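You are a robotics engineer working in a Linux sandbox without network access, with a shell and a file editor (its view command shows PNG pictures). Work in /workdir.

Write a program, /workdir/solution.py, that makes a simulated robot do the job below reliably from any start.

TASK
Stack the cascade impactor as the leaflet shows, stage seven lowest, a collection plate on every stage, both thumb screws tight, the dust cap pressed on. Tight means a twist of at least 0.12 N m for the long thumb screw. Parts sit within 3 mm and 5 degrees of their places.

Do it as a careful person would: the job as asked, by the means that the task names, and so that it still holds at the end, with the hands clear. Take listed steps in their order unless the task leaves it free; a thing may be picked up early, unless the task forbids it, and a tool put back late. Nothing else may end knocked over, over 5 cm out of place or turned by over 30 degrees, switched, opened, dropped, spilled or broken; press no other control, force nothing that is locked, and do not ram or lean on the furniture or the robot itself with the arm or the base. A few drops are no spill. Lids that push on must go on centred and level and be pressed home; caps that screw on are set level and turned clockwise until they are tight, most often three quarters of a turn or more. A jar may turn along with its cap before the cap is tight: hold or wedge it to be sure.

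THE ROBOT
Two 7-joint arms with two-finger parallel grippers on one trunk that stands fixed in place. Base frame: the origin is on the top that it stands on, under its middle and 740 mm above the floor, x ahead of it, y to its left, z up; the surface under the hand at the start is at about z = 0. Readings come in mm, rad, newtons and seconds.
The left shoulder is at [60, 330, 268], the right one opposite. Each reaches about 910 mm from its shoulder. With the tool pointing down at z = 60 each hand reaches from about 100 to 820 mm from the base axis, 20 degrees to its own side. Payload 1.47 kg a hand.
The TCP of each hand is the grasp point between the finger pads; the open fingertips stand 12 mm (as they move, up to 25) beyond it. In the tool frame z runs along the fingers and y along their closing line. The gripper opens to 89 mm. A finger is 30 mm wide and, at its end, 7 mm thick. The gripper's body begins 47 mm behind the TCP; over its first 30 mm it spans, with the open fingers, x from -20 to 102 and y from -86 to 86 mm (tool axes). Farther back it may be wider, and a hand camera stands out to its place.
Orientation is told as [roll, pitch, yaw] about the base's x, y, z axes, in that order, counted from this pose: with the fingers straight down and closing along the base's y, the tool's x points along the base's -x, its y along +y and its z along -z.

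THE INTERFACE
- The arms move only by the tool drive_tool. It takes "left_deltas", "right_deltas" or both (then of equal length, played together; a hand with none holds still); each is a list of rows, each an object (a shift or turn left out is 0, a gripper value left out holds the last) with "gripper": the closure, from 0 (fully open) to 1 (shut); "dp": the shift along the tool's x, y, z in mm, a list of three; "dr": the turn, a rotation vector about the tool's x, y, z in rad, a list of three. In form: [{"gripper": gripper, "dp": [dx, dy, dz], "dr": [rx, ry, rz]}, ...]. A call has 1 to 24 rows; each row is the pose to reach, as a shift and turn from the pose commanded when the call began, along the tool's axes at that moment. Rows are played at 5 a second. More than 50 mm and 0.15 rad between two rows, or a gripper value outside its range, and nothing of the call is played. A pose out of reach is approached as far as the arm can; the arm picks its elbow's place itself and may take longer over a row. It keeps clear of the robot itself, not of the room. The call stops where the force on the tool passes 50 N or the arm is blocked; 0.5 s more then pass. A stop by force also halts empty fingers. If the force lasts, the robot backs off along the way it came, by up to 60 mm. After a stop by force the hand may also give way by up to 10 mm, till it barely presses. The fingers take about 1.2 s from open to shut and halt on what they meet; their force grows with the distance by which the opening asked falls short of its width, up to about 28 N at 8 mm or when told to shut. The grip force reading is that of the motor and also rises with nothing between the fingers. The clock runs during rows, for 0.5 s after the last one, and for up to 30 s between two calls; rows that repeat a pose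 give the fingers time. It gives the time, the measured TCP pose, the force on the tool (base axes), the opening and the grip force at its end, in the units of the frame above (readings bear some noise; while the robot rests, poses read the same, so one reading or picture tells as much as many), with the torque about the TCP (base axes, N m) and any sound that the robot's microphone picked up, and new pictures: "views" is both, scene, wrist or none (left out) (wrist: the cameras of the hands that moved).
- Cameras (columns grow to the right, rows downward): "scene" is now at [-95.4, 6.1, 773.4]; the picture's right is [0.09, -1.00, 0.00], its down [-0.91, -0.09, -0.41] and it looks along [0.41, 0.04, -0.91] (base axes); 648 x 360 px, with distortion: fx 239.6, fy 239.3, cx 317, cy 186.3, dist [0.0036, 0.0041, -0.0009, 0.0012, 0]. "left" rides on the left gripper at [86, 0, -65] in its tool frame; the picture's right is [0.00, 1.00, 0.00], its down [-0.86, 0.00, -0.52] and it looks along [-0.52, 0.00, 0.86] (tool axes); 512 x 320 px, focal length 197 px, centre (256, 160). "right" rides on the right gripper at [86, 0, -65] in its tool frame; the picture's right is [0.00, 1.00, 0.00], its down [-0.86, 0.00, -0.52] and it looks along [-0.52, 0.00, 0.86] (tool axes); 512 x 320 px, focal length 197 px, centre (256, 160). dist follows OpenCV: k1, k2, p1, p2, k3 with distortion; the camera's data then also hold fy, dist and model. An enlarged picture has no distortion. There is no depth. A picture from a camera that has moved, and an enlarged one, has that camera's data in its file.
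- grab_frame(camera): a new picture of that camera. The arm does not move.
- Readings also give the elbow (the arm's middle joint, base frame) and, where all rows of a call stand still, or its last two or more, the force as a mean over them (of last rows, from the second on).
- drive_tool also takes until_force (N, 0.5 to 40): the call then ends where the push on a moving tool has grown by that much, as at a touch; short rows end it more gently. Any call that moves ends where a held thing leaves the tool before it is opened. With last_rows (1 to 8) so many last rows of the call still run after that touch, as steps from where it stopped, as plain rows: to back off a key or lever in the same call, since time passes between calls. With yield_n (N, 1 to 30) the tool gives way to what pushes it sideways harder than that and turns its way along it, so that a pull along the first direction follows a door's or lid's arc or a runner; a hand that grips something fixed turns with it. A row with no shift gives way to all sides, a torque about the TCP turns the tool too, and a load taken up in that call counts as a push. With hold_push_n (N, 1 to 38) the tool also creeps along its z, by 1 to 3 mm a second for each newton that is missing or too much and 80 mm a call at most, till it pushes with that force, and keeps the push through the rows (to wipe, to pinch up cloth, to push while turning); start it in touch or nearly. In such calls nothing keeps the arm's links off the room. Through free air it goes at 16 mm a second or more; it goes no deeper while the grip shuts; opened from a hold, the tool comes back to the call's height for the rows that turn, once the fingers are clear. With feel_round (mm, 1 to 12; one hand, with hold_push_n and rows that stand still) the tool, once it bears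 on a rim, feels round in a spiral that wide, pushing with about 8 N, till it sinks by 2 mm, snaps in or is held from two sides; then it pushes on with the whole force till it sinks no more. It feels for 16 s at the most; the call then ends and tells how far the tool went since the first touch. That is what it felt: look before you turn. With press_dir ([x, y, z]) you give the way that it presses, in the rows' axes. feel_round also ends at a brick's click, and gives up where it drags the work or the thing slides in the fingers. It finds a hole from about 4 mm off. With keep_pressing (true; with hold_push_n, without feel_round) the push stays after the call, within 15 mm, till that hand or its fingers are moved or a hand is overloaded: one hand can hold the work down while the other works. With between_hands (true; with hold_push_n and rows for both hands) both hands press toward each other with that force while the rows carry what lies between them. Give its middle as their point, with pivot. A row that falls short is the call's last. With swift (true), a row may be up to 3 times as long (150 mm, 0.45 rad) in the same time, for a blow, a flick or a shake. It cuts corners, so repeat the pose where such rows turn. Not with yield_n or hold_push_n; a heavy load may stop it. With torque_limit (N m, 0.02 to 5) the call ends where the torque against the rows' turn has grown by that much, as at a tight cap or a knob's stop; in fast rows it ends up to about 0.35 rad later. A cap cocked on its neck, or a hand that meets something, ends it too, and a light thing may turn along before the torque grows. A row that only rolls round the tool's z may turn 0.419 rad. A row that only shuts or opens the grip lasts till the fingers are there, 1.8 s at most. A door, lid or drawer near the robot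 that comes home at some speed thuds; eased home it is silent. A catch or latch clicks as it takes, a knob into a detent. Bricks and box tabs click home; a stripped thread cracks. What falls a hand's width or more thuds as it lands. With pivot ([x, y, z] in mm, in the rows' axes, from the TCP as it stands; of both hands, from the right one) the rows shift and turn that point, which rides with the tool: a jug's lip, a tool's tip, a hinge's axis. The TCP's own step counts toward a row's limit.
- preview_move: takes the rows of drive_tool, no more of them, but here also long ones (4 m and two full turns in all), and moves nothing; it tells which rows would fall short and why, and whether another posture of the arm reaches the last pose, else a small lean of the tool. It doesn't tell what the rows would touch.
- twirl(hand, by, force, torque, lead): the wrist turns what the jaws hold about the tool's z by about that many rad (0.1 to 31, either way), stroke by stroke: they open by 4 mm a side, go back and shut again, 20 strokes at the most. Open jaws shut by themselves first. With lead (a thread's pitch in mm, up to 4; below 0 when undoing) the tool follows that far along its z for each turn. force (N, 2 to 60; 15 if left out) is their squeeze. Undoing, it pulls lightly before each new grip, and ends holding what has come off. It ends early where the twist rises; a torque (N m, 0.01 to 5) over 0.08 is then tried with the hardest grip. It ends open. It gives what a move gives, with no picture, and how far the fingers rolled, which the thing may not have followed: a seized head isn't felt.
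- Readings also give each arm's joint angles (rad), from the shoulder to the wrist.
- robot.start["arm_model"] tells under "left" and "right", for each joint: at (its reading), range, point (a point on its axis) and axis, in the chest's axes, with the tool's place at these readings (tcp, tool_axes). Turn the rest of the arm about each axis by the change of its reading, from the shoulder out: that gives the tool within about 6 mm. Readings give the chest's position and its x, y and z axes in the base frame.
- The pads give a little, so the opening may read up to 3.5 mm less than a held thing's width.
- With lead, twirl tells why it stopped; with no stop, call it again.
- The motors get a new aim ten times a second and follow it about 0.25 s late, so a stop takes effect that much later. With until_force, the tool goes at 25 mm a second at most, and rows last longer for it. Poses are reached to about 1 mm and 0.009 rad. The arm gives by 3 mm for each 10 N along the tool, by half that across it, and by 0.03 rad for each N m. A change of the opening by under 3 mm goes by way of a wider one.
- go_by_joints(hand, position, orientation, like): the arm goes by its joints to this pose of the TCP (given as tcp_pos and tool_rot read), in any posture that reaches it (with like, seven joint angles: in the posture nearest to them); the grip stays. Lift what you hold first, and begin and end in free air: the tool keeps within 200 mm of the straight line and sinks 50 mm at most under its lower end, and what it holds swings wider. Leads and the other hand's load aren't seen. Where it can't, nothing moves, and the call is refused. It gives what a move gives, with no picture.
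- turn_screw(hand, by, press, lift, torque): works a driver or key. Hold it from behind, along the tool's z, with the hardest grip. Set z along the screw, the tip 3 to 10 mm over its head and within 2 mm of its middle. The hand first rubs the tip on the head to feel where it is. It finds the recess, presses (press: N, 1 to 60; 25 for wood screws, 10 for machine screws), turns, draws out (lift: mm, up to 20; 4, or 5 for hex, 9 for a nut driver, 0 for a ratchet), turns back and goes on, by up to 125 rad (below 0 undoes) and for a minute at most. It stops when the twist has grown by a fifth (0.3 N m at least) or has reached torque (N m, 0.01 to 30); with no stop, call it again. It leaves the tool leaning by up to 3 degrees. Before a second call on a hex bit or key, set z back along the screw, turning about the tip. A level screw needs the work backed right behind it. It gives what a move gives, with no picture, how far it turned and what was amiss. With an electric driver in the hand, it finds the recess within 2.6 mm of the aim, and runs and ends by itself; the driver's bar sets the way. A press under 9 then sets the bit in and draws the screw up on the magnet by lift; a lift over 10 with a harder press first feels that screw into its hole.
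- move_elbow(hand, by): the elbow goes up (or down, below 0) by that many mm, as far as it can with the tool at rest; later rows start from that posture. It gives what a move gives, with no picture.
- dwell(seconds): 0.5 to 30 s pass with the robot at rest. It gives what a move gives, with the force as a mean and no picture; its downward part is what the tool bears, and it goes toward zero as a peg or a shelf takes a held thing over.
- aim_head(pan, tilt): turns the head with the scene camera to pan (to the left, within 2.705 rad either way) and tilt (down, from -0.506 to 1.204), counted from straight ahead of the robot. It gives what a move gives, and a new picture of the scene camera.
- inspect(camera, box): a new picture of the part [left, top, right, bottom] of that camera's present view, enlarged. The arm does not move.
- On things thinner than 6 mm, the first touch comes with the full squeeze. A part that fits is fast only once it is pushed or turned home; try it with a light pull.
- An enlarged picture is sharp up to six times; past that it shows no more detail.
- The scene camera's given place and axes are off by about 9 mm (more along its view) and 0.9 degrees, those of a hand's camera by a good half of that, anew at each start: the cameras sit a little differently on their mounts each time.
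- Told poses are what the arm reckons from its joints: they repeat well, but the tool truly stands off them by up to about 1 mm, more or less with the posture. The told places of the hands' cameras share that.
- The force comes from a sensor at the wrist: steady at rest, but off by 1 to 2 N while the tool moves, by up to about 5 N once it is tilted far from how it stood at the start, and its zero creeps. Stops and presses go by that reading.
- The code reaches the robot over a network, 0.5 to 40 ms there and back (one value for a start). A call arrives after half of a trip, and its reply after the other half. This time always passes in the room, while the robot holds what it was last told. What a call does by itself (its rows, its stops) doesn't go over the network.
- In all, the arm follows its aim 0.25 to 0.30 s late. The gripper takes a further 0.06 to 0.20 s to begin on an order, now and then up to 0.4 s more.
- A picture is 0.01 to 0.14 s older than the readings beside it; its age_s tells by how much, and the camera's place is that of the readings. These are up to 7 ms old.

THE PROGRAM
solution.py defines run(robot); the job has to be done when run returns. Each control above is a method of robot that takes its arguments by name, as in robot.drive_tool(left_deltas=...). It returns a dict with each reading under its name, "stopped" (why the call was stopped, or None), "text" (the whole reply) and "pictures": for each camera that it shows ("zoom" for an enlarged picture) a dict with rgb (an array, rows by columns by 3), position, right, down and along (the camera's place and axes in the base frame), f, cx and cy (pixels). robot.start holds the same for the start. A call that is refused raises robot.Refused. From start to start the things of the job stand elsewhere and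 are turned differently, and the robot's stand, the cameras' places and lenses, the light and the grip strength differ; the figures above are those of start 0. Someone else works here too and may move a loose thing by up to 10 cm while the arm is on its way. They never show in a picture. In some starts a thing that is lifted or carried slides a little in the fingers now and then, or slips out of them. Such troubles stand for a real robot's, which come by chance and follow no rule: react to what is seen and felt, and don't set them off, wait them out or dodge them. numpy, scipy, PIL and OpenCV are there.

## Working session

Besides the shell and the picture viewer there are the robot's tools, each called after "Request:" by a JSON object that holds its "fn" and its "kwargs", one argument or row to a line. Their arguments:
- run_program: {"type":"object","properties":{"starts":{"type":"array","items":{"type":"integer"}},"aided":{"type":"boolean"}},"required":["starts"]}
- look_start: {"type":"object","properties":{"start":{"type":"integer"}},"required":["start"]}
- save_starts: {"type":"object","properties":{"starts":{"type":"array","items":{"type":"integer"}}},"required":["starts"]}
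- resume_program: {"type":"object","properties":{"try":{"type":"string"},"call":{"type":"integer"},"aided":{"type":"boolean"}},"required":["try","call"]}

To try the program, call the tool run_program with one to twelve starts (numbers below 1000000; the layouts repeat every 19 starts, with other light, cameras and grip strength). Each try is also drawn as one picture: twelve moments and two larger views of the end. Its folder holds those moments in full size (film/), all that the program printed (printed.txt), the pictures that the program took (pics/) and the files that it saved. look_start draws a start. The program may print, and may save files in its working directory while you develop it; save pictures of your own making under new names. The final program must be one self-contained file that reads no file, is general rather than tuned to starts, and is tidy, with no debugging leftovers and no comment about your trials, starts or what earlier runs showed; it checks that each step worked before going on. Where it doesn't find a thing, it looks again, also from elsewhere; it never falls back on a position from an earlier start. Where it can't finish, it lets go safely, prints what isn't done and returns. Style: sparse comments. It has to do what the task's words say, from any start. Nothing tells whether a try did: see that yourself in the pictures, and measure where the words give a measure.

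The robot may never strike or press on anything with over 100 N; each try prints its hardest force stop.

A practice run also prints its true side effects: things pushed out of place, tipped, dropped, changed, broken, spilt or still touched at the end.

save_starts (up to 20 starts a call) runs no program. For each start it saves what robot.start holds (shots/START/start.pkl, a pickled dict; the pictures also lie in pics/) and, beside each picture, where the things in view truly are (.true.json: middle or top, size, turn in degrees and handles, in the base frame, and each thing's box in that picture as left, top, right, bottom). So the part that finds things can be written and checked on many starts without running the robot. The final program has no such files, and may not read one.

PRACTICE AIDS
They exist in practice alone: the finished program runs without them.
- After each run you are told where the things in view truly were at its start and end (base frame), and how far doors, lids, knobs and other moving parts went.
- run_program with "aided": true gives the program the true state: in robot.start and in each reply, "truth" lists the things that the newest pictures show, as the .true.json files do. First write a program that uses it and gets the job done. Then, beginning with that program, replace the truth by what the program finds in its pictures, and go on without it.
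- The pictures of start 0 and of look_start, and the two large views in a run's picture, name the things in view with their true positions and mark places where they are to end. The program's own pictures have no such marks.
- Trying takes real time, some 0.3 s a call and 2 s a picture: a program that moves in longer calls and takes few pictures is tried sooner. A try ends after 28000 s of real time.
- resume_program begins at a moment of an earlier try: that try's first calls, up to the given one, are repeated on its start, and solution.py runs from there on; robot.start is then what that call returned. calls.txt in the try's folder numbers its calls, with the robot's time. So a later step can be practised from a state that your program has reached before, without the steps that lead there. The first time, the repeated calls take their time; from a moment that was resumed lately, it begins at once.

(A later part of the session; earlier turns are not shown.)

```bash
cd /workdir && cat src/e_bench.py
```

```text
# ---------------------------------------------------------------- the bench: what stands where, and ways through it

PARKED = np.array([0, -0.45, 0, 1.3, 0, 2.29, 0])
HEAD_TILT = 1.2
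HOVER = 115.0
PARTS = (['base', 'filter', 'cone', 'yoke', 'cap', 'screw', 'screw'] + ['plate'] * len(STAGE_ORDER)
         + [f'{colour} stage' for colour in STAGE_ORDER])


def hand_fits(tool, tcp, axes, heights, blocks, margin=1.0):
    hand = tcp + tool[:, :3] @ axes.T + heights[:, None, None] * UP
    return (block_distance(hand, blocks) - tool[:, 3]).min() > margin


def crowding(gap):
    return np.where(gap > 1, 10 / (np.clip(gap, 1, 30) + 2), np.inf)


class Way:
    """How an arm works at a tool pose: its postures from there up, and where the other arm parks."""

    def __init__(self, arm, cost, tcp, axes, tool, postures):
        self.arm, self.cost, self.tcp, self.axes, self.tool, self.postures = arm, cost, tcp, axes, tool, postures
        self.park = None


class Bench:
    def __init__(self, robot):
        self.readings = dict(robot.start)
        self.arms = [Arm(robot, hand, self.readings) for hand in SIDE]
        self.call = self.arms[0].call
        self.things, self.fixtures, self.screw_stand, self.stack = [], [], [], []
        self.cells = self.unseen = None
        self.failed_ways = []
        self.on_table = [np.zeros(3)]

    def other(self, arm):
        return self.arms[arm is self.arms[0]]

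    def named(self, name):
        return [thing for thing in self.things if thing.name == name]

    def blocks(self, without=None):
        loose = [b for thing in self.things + self.stack if thing is not without for b in thing.blocks()]
        return MAST_FOOT + ARM_FEET + self.fixtures + self.screw_stand + loose

    def body(self, arm, q=None):
        centres, radii = arm_spheres(arm.hand, arm.joints if q is None else q, arm.spheres())
        return np.c_[centres[0], radii]

    def space(self, arm):
        return Space(arm.hand, arm.spheres(), self.blocks(), np.vstack([self.body(self.other(arm)), MAST]))

    def go(self, arm, q):
        if np.abs(q - arm.joints).max() > 0.06 or norm(tool_pose(arm.hand, q)[0] - arm.pose[0]) > 4:
            for step in self.space(arm).route(arm.joints, q):
                arm.jump(step)

    def parks(self, arm):
        """Folded postures that are clear of the room, the nearest first."""
        q = PARKED + np.arange(-2.8, 2.81, 0.2)[:, None] * np.eye(7)[0]
        q = q[Space(arm.hand, arm.spheres(), self.blocks(), MAST).clearance(q) > 25]
        return q[np.argsort(np.abs(q[:, 0] - arm.joints[0]))]

    def make_room(self, way):
        """Chooses the other arm's posture for a way."""
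        centres, radii = arm_spheres(way.arm.hand, way.postures, way.tool)
        centres, radii = centres.reshape(-1, 3), np.tile(radii, len(centres))
        other = self.other(way.arm)
        parks = self.parks(other)
        bodies, sizes = arm_spheres(other.hand, parks, other.spheres())
        room = np.minimum(sphere_gap(bodies[:, COLUMN:], sizes[COLUMN:], centres, radii), 140)
        way.park = parks[np.argmax(room > 0.9 * room.max() - 3)]
        way.cost += crowding(leeway(room.max())) - crowding(np.inf)

    def plan(self, arms, poses, tool, lift=HOVER, without=None, raised=0.0):
        """The best way to one of the poses (tcp, axes, cost), straight down from above, or None."""
        blocks, ways = self.blocks(without), []
        heights = np.linspace(raised, lift, 4)
        for arm in arms:
            fixed = np.vstack([self.body(self.other(arm))[:COLUMN], MAST])
            space = Space(arm.hand, tool, blocks, fixed)
            for tcp, axes, cost in poses:
                if not hand_fits(tool, tcp, axes, np.linspace(raised, lift, 6), blocks):
                    continue
                q = postures(arm.hand, tcp + lift * UP, axes)
                q = q[np.argsort(awkwardness(q))[::2]]
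                track = q[:, None]
                for height in heights[-2::-1] if lift else []:
                    if len(track):
                        q, reached = follow(arm.hand, track[:, 0], tcp + height * UP, axes)
                        track = np.concatenate([q[:, None], track], 1)[reached]
                if len(track):
                    gaps = space.clearance(track.reshape(-1, 7)).reshape(len(track), -1).min(1)
                    costs = cost + (awkwardness(track[:, 0]) + awkwardness(track[:, -1])) / 2
                    for failed in self.failed_ways:
                        if failed.arm is arm and apart(failed.tcp, tcp) < 30:
                            costs += 2 * np.exp(-norm(track[:, -1] - failed.postures[-1]) ** 2) + 0.2
                    costs += crowding(gaps)
                    ways += [Way(arm, costs[k], tcp, axes, tool, track[k]) for k in np.argsort(costs)[:7:3]
                             if costs[k] < np.inf]
        best = None
        for way in sorted(ways, key=lambda w: w.cost)[:40]:
            if best and way.cost > best.cost - 0.05:
                break
            self.make_room(way)
            if way.cost < (best.cost if best else np.inf):
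                best = way
        return best

    def approach(self, way):
        """Brings the arm to the top of a way; tells whether that could be done."""
        arm, other = way.arm, self.other(way.arm)
        for by_way_of_park in (False, True):
            try:
                if by_way_of_park:
                    self.withdraw(arm)
                self.go(other, way.park)
                self.go(arm, way.postures[-1])
                return True
            except Blocked as why:
                DEBUG('BLOCKED', why, arm.hand, way.tcp, way.postures[-1], way.cost, 'from', arm.joints, 'other', other.joints)
                if 'refused' in str(why) and np.abs(other.joints - way.park).max() < 0.1:
                    break
        self.failed_ways.append(way)
        return False

    def withdraw(self, arm):
        """Parks an arm where it is out of the other's way."""
        parks = self.parks(arm)
        parks = parks[np.argsort(np.sin(parks[:, 0]) > 0.5, kind='stable')]
        for park in parks[self.space(arm).clearance(parks) > 10][:7:2]:
            with suppress(Blocked):
                return self.go(arm, park)
        raise Blocked(f'the {arm.hand} arm cannot withdraw')

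    # looking

    def in_sight(self, view, points, spheres):
        rays, centres = points - view.position, spheres[:, :3] - view.position
        along = np.maximum(unit(rays) @ centres.T, 0)
        outside = norm(centres) > spheres[:, 3] + 20
        hidden = ((norm(centres) ** 2 - along ** 2 < spheres[:, 3] ** 2) & (along < norm(rays)[:, None]) & outside)
        heights = np.maximum(np.array([0, 30, 55, 100, 160, 230])[:, None], points[:, 2])
        steps = points + rays * ((heights - points[:, 2]) / np.minimum(rays[:, 2], -1))[..., None]
        walls = self.fixtures + MAST_FOOT
        return view.frames(points) & ~hidden.any(1) & (block_distance(steps, walls).min(0) > -5)

    def covered(self, view, cells, spheres, zoom=1):
        """The places at which a view would show a part whole and large enough."""
        good = legible(view, cells, zoom)
        for corner in 24 * grid([-1, 1], [-1, 1], [0.3]):
            good[good] = self.in_sight(view, cells[good] + corner, spheres)
        return good

    def robot_spheres(self):
        stack = [np.r_[thing.at + 9 * UP, 30] for thing in self.stack if thing.kind in (STAGE, CONE, YOKE)]
        return np.vstack([self.body(arm) for arm in self.arms] + [MAST] + stack)

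    def scan(self, view, rough):
        """Brings the map up to date with what a view shows."""
        spheres = self.robot_spheres()
        self.unseen[self.covered(view, self.cells, spheres)] *= 0.03
        self.things = [thing for thing in self.things if rough or thing.kind in (BASE, SCREW)
                       or not self.covered(view, thing.at[None], spheres)[0] or not bare(view, thing.at, 30)]
        for found in detect(view, lambda points: self.in_sight(view, points, spheres), 25 if rough else 5)[::-1]:
            found.rough = rough
            self.note(found)

    def note(self, found):
        if self.stack and (found.kind is BASE or apart(found.at, self.stack[0].at) < 45):
            return
        rivals = [thing for thing in self.things if overlap(thing, found)
                  or found.resembles(thing) and apart(thing.at, found.at) < 36]
        if not all(found.outranks(thing) for thing in rivals):
            return
        if found.kind in (PLATE, FILTER):
            found.filter_votes += 0.9 * sum(thing.filter_votes for thing in rivals)
            found.kind = FILTER if found.filter_votes > 0 and not self.stack else PLATE
        found.relayed = any(thing.relayed for thing in rivals)
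        self.things = [thing for thing in self.things if thing not in rivals] + [found]
        if found.kind not in (PLATE, FILTER):
            for stale in self.named(found.name)[::-1][self.lacking(found.name):]:
                self.things.remove(stale)
        screws = [thing.at * [1, 1, 0] for thing in self.named('screw')]
        if len(screws) == 2 and abs(apart(*screws) - 70) < 15:
            self.screw_stand = [block(np.mean(screws, 0), STAND_FLOOR, 3, (60, 35), bearing(screws[1] - screws[0]))]
            self.screw_stand += [block(at, STAND_HEIGHT, 12) for at in screws]

    def lacking(self, name):
        """How many parts of this name should still be on the table."""
        used = self.stack + [arm.load.thing for arm in self.arms if arm.load]
        return PARTS.count(name) - sum(thing.name == name for thing in used)

    def mosaic(self, whole, zoom, take):
        """One large view, pieced together from enlarged pictures."""
        view = View(whole.position, whole.axes, whole.f * zoom, (whole.centre + 0.5) * zoom - 0.5,
                    cv2.resize(whole.rgb, None, fx=zoom, fy=zoom, interpolation=cv2.INTER_CUBIC))
        size = whole.size / zoom * 1.06
        for corner in grid(*np.linspace(0, whole.size - size, zoom).T):
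            tile = take(np.r_[corner, corner + size].astype(int).tolist())
            scale = view.f / tile.f
            warp = np.c_[np.eye(2) * scale, view.centre - (tile.centre - 3) * scale]
            sharp = cv2.warpAffine(tile.rgb[3:-3, 3:-3], warp, tuple(view.size.tolist()), borderValue=[np.nan] * 3)
            inside = ~np.isnan(sharp)
            view.rgb[inside] = sharp[inside] * view.rgb[inside].mean() / sharp[inside].mean()
        return view

    def survey(self):
        for arm in self.arms:
            azimuth = bearing(arm.pose[0] - shoulder(arm.hand)) * joint_signs(arm.hand)[0]
            arm.jump(np.array([azimuth, -0.6, 0, 1.9, 0, 1.84, arm.joints[6]]))
            arm.jump(PARKED + azimuth * np.eye(7)[0])
        for pan in (0.0, 0.5, -0.5):
            view = View.of(self.call('aim_head', pan=pan, tilt=HEAD_TILT)['pictures']['scene'])
            sharp = self.mosaic(view, 3, lambda box: View.of(
                self.call('inspect', camera='scene', box=box)['pictures']['zoom']))
            view.rgb = cv2.resize(sharp.rgb, tuple(view.size.tolist()), interpolation=cv2.INTER_AREA)
            leaflet = find_leaflet(view)
            if leaflet:
                break
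        else:
            raise Trouble('the leaflet and the wall behind it are not in sight')
        wall, facing = find_wall(view, *leaflet)
        self.fixtures = leaflet_blocks(*leaflet) + [block(wall + 500 * heading(facing), 2000, 0, (500, 2000), facing)]
        cells = grid(np.arange(-330, 880, 30.0), np.arange(-930, 931, 30.0), [0.0])
        in_reach = np.min([apart(cells, shoulder(hand)) for hand in SIDE], 0) < 800
        on_table = ((wall - cells) @ heading(facing) < TABLE_DEPTH) & (block_distance(cells, self.blocks()) > 10)
        self.cells = cells[in_reach & on_table]
        self.unseen = np.ones(len(self.cells))
        self.scan(sharp, True)
        for _ in range(8):
            if all(len(self.named(name)) >= PARTS.count(name) for name in PARTS):
                break
            self.look_elsewhere()
        self.on_table += [thing.at for thing in self.things] + [leaflet[0]]

    def look_elsewhere(self):
        """Looks with a hand's camera from where it shows the most of what is least known."""
        places = np.array([thing.at for thing in self.things] + [np.zeros(3)])
        weights = self.unseen * (np.exp(-apart(self.cells[:, None], places).min(1) / 90) + 0.01)
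        likely = np.argsort(-weights)[:160]
        outlooks = []
        for arm in self.arms:
            fixed = np.vstack([self.body(a)[:COLUMN] for a in self.arms] + [MAST])
            tool = arm.spheres()
            for azimuth, radius, twist in grid(np.arange(-2.8, 2.9, 0.4), [240, 370, 500], [-1.5, 0, 1.5]):
                tcp = shoulder(arm.hand) * [1, 1, 0] + radius * heading(azimuth) + 330 * UP
                axes = down(azimuth + np.pi + twist)
                spheres = np.vstack([fixed, np.c_[tcp + tool[:, :3] @ axes.T, tool[:, 3]]])
                shown = likely[self.covered(arm.camera(tcp, axes), self.cells[likely], spheres, 2)]
                outlooks.append((weights[shown].sum(), arm, tcp, axes, shown))
        for _, arm, tcp, axes, shown in sorted(outlooks, key=lambda outlook: -outlook[0]):
            way = self.plan([arm], [(tcp, axes, 0)], arm.spheres(), 0)
            if way and way.cost < 1.2 and self.approach(way):
                self.unseen[shown] *= 0.5
                return self.scan(self.mosaic(arm.picture(), 2, arm.picture), not arm.calibrated)
```

```bash
cd /workdir && cat src/d_arm.py src/a_geometry.py
```

```text
# ---------------------------------------------------------------- driving an arm

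class Arm:
    def __init__(self, robot, hand, readings):
        self.robot, self.hand, self.readings = robot, hand, readings
        self.aim = self.pose
        self.opening = FULL_OPENING
        self.mount = np.zeros(6)
        self.calibrated = False
        self.camera_offsets = []
        self.lens = View.of(readings['pictures'][hand])
        self.load = None

    @property
    def pose(self):
        axes = Rotation.from_euler('xyz', self.read('tool_rot')).as_matrix() @ DOWN
        return self.read('tcp_pos'), axes

    @property
    def joints(self):
        return self.read('joint angles')

    def read(self, name):
        return np.array(self.readings[f'{self.hand}_{name}'], float)

    def call(self, control, **arguments):
        try:
            reply = getattr(self.robot, control)(**arguments)
        except self.robot.Refused as refusal:
            raise Blocked(f'{control} refused: {refusal}')
        self.readings.update(reply)
        if self.load and control != 'dwell' and 'left the tool' in str(reply.get('stopped')):
            self.aim = self.pose
            raise Dropped(f'the {self.load.thing.name} has slipped out')
        return reply

    def spheres(self):
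        if self.load is None:
            return hand_spheres(self.opening)
        return np.vstack([hand_spheres(self.load.thing.kind.width), self.load.spheres()])

    def jump(self, q):
        """A straight joint move, cut into pieces over which the tool's way is nearly straight."""
        start = self.joints
        way = tool_pose(self.hand, np.linspace(start, q, 9))[0]
        if norm(way - np.linspace(way[0], way[-1], 9)).max() > 130 or abs(q[6] - start[6]) > 4.5:
            self.jump((start + q) / 2)
            return self.jump(q)
        tcp, axes = tool_pose(self.hand, q)
        reply = self.call('go_by_joints', hand=self.hand, position=tcp.tolist(), like=q.tolist(),
                          orientation=Rotation.from_matrix(axes @ DOWN).as_euler('xyz').tolist())
        self.aim = tcp, axes
        if reply['stopped'] or norm(self.pose[0] - tcp) > 8:
            self.aim = self.pose
            raise Trouble(f"the {self.hand} arm was stopped: {reply['stopped']}")

    def rows(self, tcp, axes, step):
        origin, frame = self.aim
        shift, twist = (tcp - origin) @ frame, rotvec(frame.T @ axes)
        count = int(max(norm(shift) / step, norm(twist) / 0.14)) + 1
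        return [{'dp': (shift * k / count).tolist(), 'dr': (twist * k / count).tolist()} for k in range(1, count + 1)]

    def reaches(self, tcp, axes):
        text = self.call('preview_move', **{f'{self.hand}_deltas': self.rows(tcp, axes, 40)[-24:]})['text']
        return 'fall short' not in text

    def drive(self, rows, **options):
        origin, frame = self.aim
        reply = self.call('drive_tool', **{f'{self.hand}_deltas': rows}, **options)
        shift, twist = frame @ rows[-1].get('dp', np.zeros(3)), np.array(rows[-1].get('dr', np.zeros(3)))
        self.aim = origin + shift, frame @ spin(twist)
        if {'hold_push_n', 'yield_n'} & set(options) or 'out of reach' in reply['text']:
            self.aim = self.pose
        elif reply['stopped']:
            share = (self.pose[0] - origin) @ shift / max(shift @ shift, 1e-6)
            self.aim = origin + shift * share, frame @ spin(twist * share)
        return reply

    def move(self, tcp, axes=None, step=30, **options):
        """A straight move of the tool; tells whether it got there."""
        axes = self.aim[1] if axes is None else axes
        while True:
            rows = self.rows(tcp, axes, step)
            reply = self.drive(rows[:24], **options)
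            if reply['stopped'] or 'out of reach' in reply['text']:
                return False
            if len(rows) <= 24:
                return True

    def shift(self, by, **options):
        return self.move(self.aim[0] + by, **options)

    def grip(self, opening):
        if opening != self.opening:
            self.opening = opening
            self.drive([{'gripper': float(np.clip(1 - opening / FULL_OPENING, 0, 1))}] * 2)
        return float(self.read('grip_width'))

    def holds(self):
        return self.read('grip_width') > self.load.thing.kind.width / 2

    def roll(self, angle, opening, **options):
        """Sets the fingers and turns about the tool's axis; tells whether the turn was completed."""
        rows = [{'dr': [0, 0, turned]} for turned in np.linspace(0, angle, int(abs(angle) / 0.41) + 2)[1:]]
        if opening != self.opening:
            self.opening = opening
            rows.insert(0, {'gripper': 1 - opening / FULL_OPENING})
        tcp = self.aim[0]
        if self.drive(rows, **options)['stopped']:
            self.aim = tcp, self.pose[1]
            return False
        return True

    def twirl(self, angle, torque):
        """Turns a knob on; tells whether the twist rose to the torque."""
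        reply = self.call('twirl', hand=self.hand, by=angle, lead=THREAD_PITCH, torque=torque)
        self.aim, self.opening = self.pose, float(self.read('grip_width'))
        return 'torque asked' in str(reply['stopped'])

    def settle(self, point, goal, tolerance=0.3, level=False):
        """Corrects the aim until a point of the tool frame stands over the goal, or at it."""
        for attempt in range(10):
            tcp, axes = self.pose
            error = (goal - tcp - axes @ point) * [1, 1, level]
            if norm(error) < tolerance + 0.03 * attempt or norm(error) > 5:
                break
            self.shift(0.7 * error)

    def height_over(self, goal):
        tcp, axes = self.pose
        return (tcp + axes @ self.load.at - goal)[2]

    def mounted(self, view, mount=None):
        mount = self.mount if mount is None else mount
        return View(view.position + view.axes @ mount[:3], view.axes @ spin(mount[3:]), view.f, view.centre, view.rgb)

    def camera(self, tcp, axes):
        """The view that the hand's camera would have from a pose."""
        lens = self.lens
        return self.mounted(View(tcp + axes @ CAMERA_PLACE, axes @ CAMERA_AXES, lens.f, lens.centre, lens.rgb))

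    def picture(self, box=None):
        if box is None:
            told = View.of(self.call('grab_frame', camera=self.hand)['pictures'][self.hand])
        else:
            told = View.of(self.call('inspect', camera=self.hand, box=box)['pictures']['zoom'])
        axes = told.axes @ CAMERA_AXES.T
        self.camera_offsets.append(told.position - axes @ CAMERA_PLACE - self.pose[0])
        told.position = told.position - np.median(self.camera_offsets, 0)
        view = self.mounted(told)
        view.told, view.tool = told, (told.position - axes @ CAMERA_PLACE, axes)
        return view

    def close_up(self, points, margin=10.0):
        camera = self.camera(*self.pose)
        uv = camera.pixels(np.reshape(points, (-1, 1, 3)) + margin * grid([-1, 1], [-1, 1], [0])).reshape(-1, 2)
        size = camera.size * np.clip((np.ptp(uv, axis=0) / camera.size).max(), 1 / 6, 1)
        corner = np.clip((uv.min(0) + uv.max(0) - size) / 2, 0, camera.size - size)
        view = self.picture(np.r_[corner, corner + size].round().astype(int).tolist())
        view.close = True
        return view


class Load:
    """A part in the fingers, by its foot and axes in the tool frame."""

    def __init__(self, thing, tool, at, axes):
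        self.thing, self.at, self.axes = thing, (at - tool[0]) @ tool[1], tool[1].T @ axes

    def spheres(self):
        body = self.thing.kind.spheres()
        return np.c_[self.at + body[:, :3] @ self.axes.T, body[:, 3]]

    def tool_pose(self, at, yaw):
        """Where the tool has to be for the part to stand level at a place."""
        axes = turn(2, yaw) @ self.axes.T
        return at - axes @ self.at, axes
"""Assembles the cascade impactor of the leaflet. Lengths are in mm, angles in rad."""
from contextlib import suppress
from functools import partial

import cv2
import numpy as np
from scipy.optimize import least_squares, minimize
from scipy.sparse.csgraph import dijkstra
from scipy.spatial.transform import Rotation


class Trouble(Exception):
    """A step did not work."""


class Blocked(Trouble):
    """There is no clear way."""


class Dropped(Trouble):
    """A part has slipped out of the fingers."""


# ---------------------------------------------------------------- geometry

UP = np.array([0.0, 0.0, 1.0])
DOWN = np.diag([-1.0, 1.0, -1.0])


def wrap(angle, period=2 * np.pi):
    return (angle + period / 2) % period - period / 2


def norm(v):
    return np.linalg.norm(v, axis=-1)


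def unit(v):
    return v / np.maximum(norm(v), 1e-9)[..., None]


def apart(a, b):
    return norm(np.subtract(a, b)[..., :2])


def bearing(v):
    return np.arctan2(v[1], v[0])


def heading(angle):
    return np.stack([np.cos(angle), np.sin(angle), np.zeros_like(angle)], -1)


def turn(axis, angle):
    angle = np.asarray(angle, float)
    i, j = (axis + 1) % 3, (axis + 2) % 3
    m = np.zeros(angle.shape + (3, 3))
    m[..., axis, axis] = 1
    m[..., i, i] = m[..., j, j] = np.cos(angle)
    m[..., j, i], m[..., i, j] = np.sin(angle), -np.sin(angle)
    return m


def spin(rotvec):
    return Rotation.from_rotvec(rotvec).as_matrix()


def rotvec(matrix):
    return Rotation.from_matrix(matrix).as_rotvec()


def down(yaw, lean=0.0):
    return turn(2, yaw) @ DOWN @ turn(1, lean)


def grid(*axes):
    return np.stack(np.meshgrid(*axes, indexing='ij'), -1).reshape(-1, len(axes))


def beads(a, b, radius, pitch=None):
    """Spheres (x, y, z, r) strung from a to b."""
    count = int(np.ceil(norm(np.subtract(b, a)) / (pitch or radius))) + 1
    return np.c_[np.linspace(a, b, count), np.full(count, radius)]


# ---------------------------------------------------------------- the arms' shape

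SIDE = {'left': 1, 'right': -1}
UPPER_ARM = np.array([52.5, 0.0, 293.0])
FOREARM = np.array([-77.5, 0.0, 342.5])
WRIST_TO_TCP = np.array([-76.0, 0.0, 246.8])
FLANGE = np.diag([-1.0, -1.0, 1.0])
JOINT_LOW = np.array([-3.054, -2.024, -3.054, -0.052, -3.054, -1.658, -3.054])
JOINT_HIGH = np.array([3.054, 2.059, 3.054, 3.159, 3.054, 3.106, 3.054])
FULL_OPENING = 89.0
CAMERA_PLACE = np.array([86.2, 0.0, -65.3])
CAMERA_TILT = 0.5436
CAMERA_AXES = turn(1, -CAMERA_TILT) @ turn(2, np.pi / 2)

# (joint frame, origin: shoulder, elbow or wrist, spheres) of the right arm; the left is its mirror image
LINKS = [
    (0, 0, beads((0, 0, -250), (0, 0, 0), 48, 32)),
    (1, 0, beads((0, 80, 0), (0, 80, 135), 49)),
    (1, 0, beads((0, 15, 120), (0, 0, 210), 50)),
    (2, 0, beads((25, 5, 255), (52, 15, 293), 48)),
    (3, 1, beads((0, -75, 0), (-77, -70, 125), 44)),
    (3, 1, beads((-77, -10, 120), (-77, 0, 235), 42)),
    (4, 2, beads((0, -45, -65), (0, -55, 0), 34)),
    (5, 2, beads((0, 0, 0), (-38, 0, 0), 39)),
    (5, 2, beads((-76, 0, 0), (-76, 0, 112), 39)),
    (5, 2, np.array([[-76, 0, 148, 48.0]])),
]
COLUMN = len(LINKS[0][2])
INNER_LINKS = sum(len(link[2]) for link in LINKS[:4])
OUTER_LINKS = sum(len(link[2]) for link in LINKS[:6])
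ALL_LINKS = sum(len(link[2]) for link in LINKS)


def shoulder(hand):
    return np.array([60.0, 330.0 * SIDE[hand], 268.0])


def joint_signs(hand):
    return np.where(np.arange(7) % 2, 1, -SIDE[hand])


def fingertip(opening):
    """How far the fingertips stand beyond the TCP."""
    return np.sqrt(55.0 ** 2 - (opening / 2 - 9) ** 2) - 30


def hand_spheres(opening, shut=None):
    """The gripper in the tool frame, while its fingers move between two openings."""
    half = opening / 2
    tip = fingertip(opening if shut is None else shut)
    spheres = [(84, 0, -72, 23), (50, 0, -82, 22), (0, 0, -72, 26)]
    for s in (1, -1):
        spheres += [(x, s * (half + 4), tip - 4, 4.5) for x in (-11, 0, 11)]
        spheres += [(x, s * (half + 7), tip - z, 7.5) for x in (-8, 8) for z in (18, 34)]
        spheres += [(0, s * (half + 15), tip - 54, 16), (0, s * (half + 22), -62, 20), (0, s * 42, -98, 28)]
    return np.array(spheres, float)


def chain(hand, q):
    """Joint frames, the (shoulder, elbow, wrist) points, the TCP and the tool axes."""
    q = np.asarray(q) * joint_signs(hand)
    frames = [turn(2, q[..., 0])]
    for k in range(1, 7):
        frames.append(frames[-1] @ turn(1 if k % 2 else 2, q[..., k]))
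    elbow = shoulder(hand) + frames[2] @ UPPER_ARM
    wrist = elbow + frames[3] @ FOREARM
    points = (np.broadcast_to(shoulder(hand), elbow.shape), elbow, wrist)
    return frames, points, wrist + frames[5] @ WRIST_TO_TCP, frames[6] @ FLANGE


def tool_pose(hand, q):
    return chain(hand, q)[2:]


def arm_spheres(hand, q, tool):
    frames, points, tcp, axes = chain(hand, np.atleast_2d(q))
    mirror = [1, -SIDE[hand], 1]
    placed = [(frames[f], points[o], s[:, :3] * mirror) for f, o, s in LINKS] + [(axes, tcp, tool[:, :3])]
    centres = np.concatenate([p[:, None] + s @ m.transpose(0, 2, 1) for m, p, s in placed], 1)
    return centres, np.concatenate([link[2][:, 3] for link in LINKS] + [tool[:, 3]])


def joint_room(q):
    return np.minimum(q - JOINT_LOW, JOINT_HIGH - q).min(-1)


def postures(hand, tcp, axes):
    """Joint angles that put the tool at a pose, sampled along the last joint."""
    q7 = np.arange(-3, 3.001, 0.05)
    r6 = axes @ FLANGE @ turn(2, -q7)
    reach = tcp - r6 @ WRIST_TO_TCP - shoulder(hand)
    a, b = norm(UPPER_ARM), norm(FOREARM)
    bend = (norm(reach) ** 2 - a * a - b * b) / (2 * a * b)
    q4 = np.arcsin(UPPER_ARM[0] / a) - np.arcsin(FOREARM[0] / b) + np.arccos(np.clip(bend, -1, 1))
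    folded = UPPER_ARM + turn(1, q4) @ FOREARM
    slant = np.arctan2(folded[:, 0], folded[:, 2])
    reach = unit(reach)
    along = (reach * r6[:, :, 1]).sum(1)
    across = r6[:, :, 1] - along[:, None] * reach
    share = -along / np.tan(q4 - slant) / np.maximum(norm(across), 1e-9)
    ok = (np.abs(bend) < 0.985) & (np.abs(share) < 1)
    q7, r6, reach, q4, slant, across, share = (v[ok] for v in (q7, r6, reach, q4, slant, unit(across), share))
    found = []
    for way in (1, -1):
        out = share[:, None] * across + way * np.sqrt(1 - share ** 2)[:, None] * np.cross(reach, across)
        r3 = np.stack([out, np.cross(reach, out), reach], 2) @ turn(1, -slant)
        wrist = (r3 @ turn(1, q4)).transpose(0, 2, 1) @ r6
        q1, q3 = np.arctan2(r3[:, 1, 2], r3[:, 0, 2]), np.arctan2(r3[:, 2, 1], -r3[:, 2, 0])
        q2 = np.arccos(np.clip(r3[:, 2, 2], -1, 1))
        rest = [q4, np.arctan2(-wrist[:, 0, 1], wrist[:, 1, 1]), np.arctan2(-wrist[:, 2, 0], wrist[:, 2, 2]), q7]
        found += [np.stack([q1, q2, q3] + rest, 1), np.stack([wrap(q1 + np.pi), -q2, wrap(q3 + np.pi)] + rest, 1)]
    q = np.vstack(found) * joint_signs(hand)
    return q[joint_room(q) > 0.04]


def follow(hand, q, tcp, axes):
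    """Where postures end up when the tool goes straight to a pose, and whether they get there."""
    for _ in range(12):
        frames, points, at, now = chain(hand, q)
        error = np.c_[(tcp - at) / 300, rotvec(axes @ now.transpose(0, 2, 1))]
        size = norm(error)
        if size.max() < 2e-3:
            break
        pivots = np.stack([points[o] for o in (0, 0, 0, 1, 2, 2)] + [at], 1)
        about = np.stack([m[:, :, 1 if k % 2 else 2] for k, m in enumerate(frames)], 1) * joint_signs(hand)[:, None]
        rates = np.concatenate([np.cross(about, at[:, None] - pivots) / 300, about], 2)
        step = error * np.minimum(1, 0.12 / np.maximum(size, 1e-9))[:, None]
        q = q + (rates @ np.linalg.solve(rates.transpose(0, 2, 1) @ rates + 1e-3 * np.eye(6), step[..., None]))[..., 0]
    return q, (size < 5e-3) & (joint_room(q) > 0.03) & (q[:, 3] > 0.6)


def awkwardness(q):
    twist = q[:, 2] * np.maximum(np.abs(np.sin(q[:, 1])), 0.4)
    stretched = np.maximum(1.2 - q[:, 3], 0)
    cramped = np.maximum(0.2 - joint_room(q), 0)
    return twist ** 2 + 0.5 * q[:, 4] ** 2 + 0.06 * q[:, 6] ** 2 + 6 * stretched ** 2 + 8 * cramped


# ---------------------------------------------------------------- keeping clear

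def block(at, top, radius=0.0, half=(0.0, 0.0), yaw=0.0, foot=-50.0):
    """An upright obstacle: a rectangle grown by a radius."""
    return [at[0], at[1], np.cos(yaw), np.sin(yaw), half[0], half[1], radius, foot, top]


def block_distance(points, blocks):
    x, y, c, s, a, b, radius, foot, top = np.array(blocks, np.float32).T
    points = np.asarray(points, np.float32)
    dx, dy, z = points[..., :1] - x, points[..., 1:2] - y, points[..., 2:]
    u, v = np.abs(c * dx + s * dy) - a, np.abs(c * dy - s * dx) - b
    beside = np.sqrt(np.maximum(u, 0) ** 2 + np.maximum(v, 0) ** 2) + np.minimum(np.maximum(u, v), 0) - radius
    over = np.maximum(z - top, foot - z)
    inside = np.minimum(np.maximum(beside, over), 0)
    return (np.sqrt(np.maximum(beside, 0) ** 2 + np.maximum(over, 0) ** 2) + inside).min(-1)


def sphere_gap(a, a_radii, b, b_radii):
    squares = (a * a).sum(-1)[..., None] + (b * b).sum(-1)[..., None, :] - 2 * a @ b.swapaxes(-1, -2)
    return (np.sqrt(np.maximum(squares, 0)) - a_radii[:, None] - b_radii).min((-1, -2))


def leeway(gap):
    """What a gap to the robot's own body counts for: its controller keeps a wider berth."""
    return (gap - 3) / 2


MAST = np.vstack([beads((0, 0, 110), (-165, 0, 850), 20, 25), (-125, 0, 810, 100)])
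MAST_FOOT = [block((0, 0), 58, 49), block((0, 0), 100, 42), block((-15, 0), 115, 5, (80, 22), 0, 85)]
ARM_FEET = [b for hand in SIDE for b in (block(shoulder(hand), 14, 64),
                                         block(shoulder(hand) - [60, 0, 0], 50, 10, (30, 18)))]


class Space:
    """What one arm, with the spheres of its hand and load, has to keep clear of."""

    def __init__(self, hand, tool, blocks, spheres):
        self.hand, self.tool, self.blocks, self.spheres = hand, tool, blocks, spheres

    def clearance(self, q):
        centres, radii = arm_spheres(self.hand, q, self.tool)
        moving, moving_radii = centres[:, COLUMN:], radii[COLUMN:]
        inner = centres[:, :INNER_LINKS], radii[:INNER_LINKS]
        gaps = [
            (block_distance(moving, self.blocks) - moving_radii).min(1),
            (centres[:, COLUMN:ALL_LINKS + 2, 2] - radii[COLUMN:ALL_LINKS + 2]).min(1) - 8,
            leeway(sphere_gap(moving, moving_radii, self.spheres[:, :3], self.spheres[:, 3])),
            leeway(sphere_gap(centres[:, OUTER_LINKS:], radii[OUTER_LINKS:], *inner)),
        ]
        return np.min(gaps, 0)

    def between(self, a, b):
        return np.linspace(a, b, int(np.abs(b - a) @ [6, 6, 4, 5, 2, 3, 1] / 0.25) + 3)

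    def route(self, start, goal):
        """Postures that lead from start to goal by straight, clear joint moves."""
        ends = np.array([start, goal])
        margins = np.minimum(self.clearance(ends) - 2, 20)
        tcp, axes = tool_pose(self.hand, ends)
        floor = tcp[:, 2].min() - 25

        def passable(a, b):
            q = self.between(a, b)
            at = tool_pose(self.hand, q)[0]
            wanted = np.minimum((margins + np.maximum(norm(q[:, None] - ends) - 0.3, 0) * 20).min(1), 18)
            return at[:, 2].min() > floor and all(
                np.all(self.clearance(q[k::3]) > wanted[k::3]) for k in range(3))

        if passable(start, goal):
            return [goal]
        nodes = [ends, ends * [1, 0, 0, 0, 0, 0, 1] + [0, -0.6, 0, 1.9, 0, 1.85, 0]]
        for rise in (70, 160, 280):
            raised, reached = follow(self.hand, ends, tcp + rise * UP, axes)
            nodes.append(raised[reached])
        nodes = np.vstack(nodes)
        chance = np.random.default_rng(0)
        mixed = nodes[chance.integers(len(nodes), size=(2, 90))].mean(0) + chance.normal(0, 0.3, (90, 7))
        extra = np.vstack([nodes[2:], mixed])
        useful = (joint_room(extra) > 0.05) & (self.clearance(extra) > margins.min()) & (extra[:, 3] > 0.7)
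        nodes = np.vstack([ends, extra[useful]])
        costs = norm((nodes[:, None] - nodes) * [1, 1, 1, 1, 0.6, 0.6, 0.2]) + 0.25
        checked = set()
        for _ in range(400):
            previous = dijkstra(costs, indices=1, return_predecessors=True)[1]
            if previous[0] < 0:
                break
            path = [0]
            while path[-1] != 1:
                path.append(previous[path[-1]])
            for a, b in zip(path, path[1:]):
                if (a, b) not in checked and not passable(nodes[a], nodes[b]):
                    costs[a, b] = costs[b, a] = 0
                    break
                checked.add((a, b))
            else:
                return list(nodes[path[1:]])
        raise Blocked(f'no clear way for the {self.hand} arm')
```

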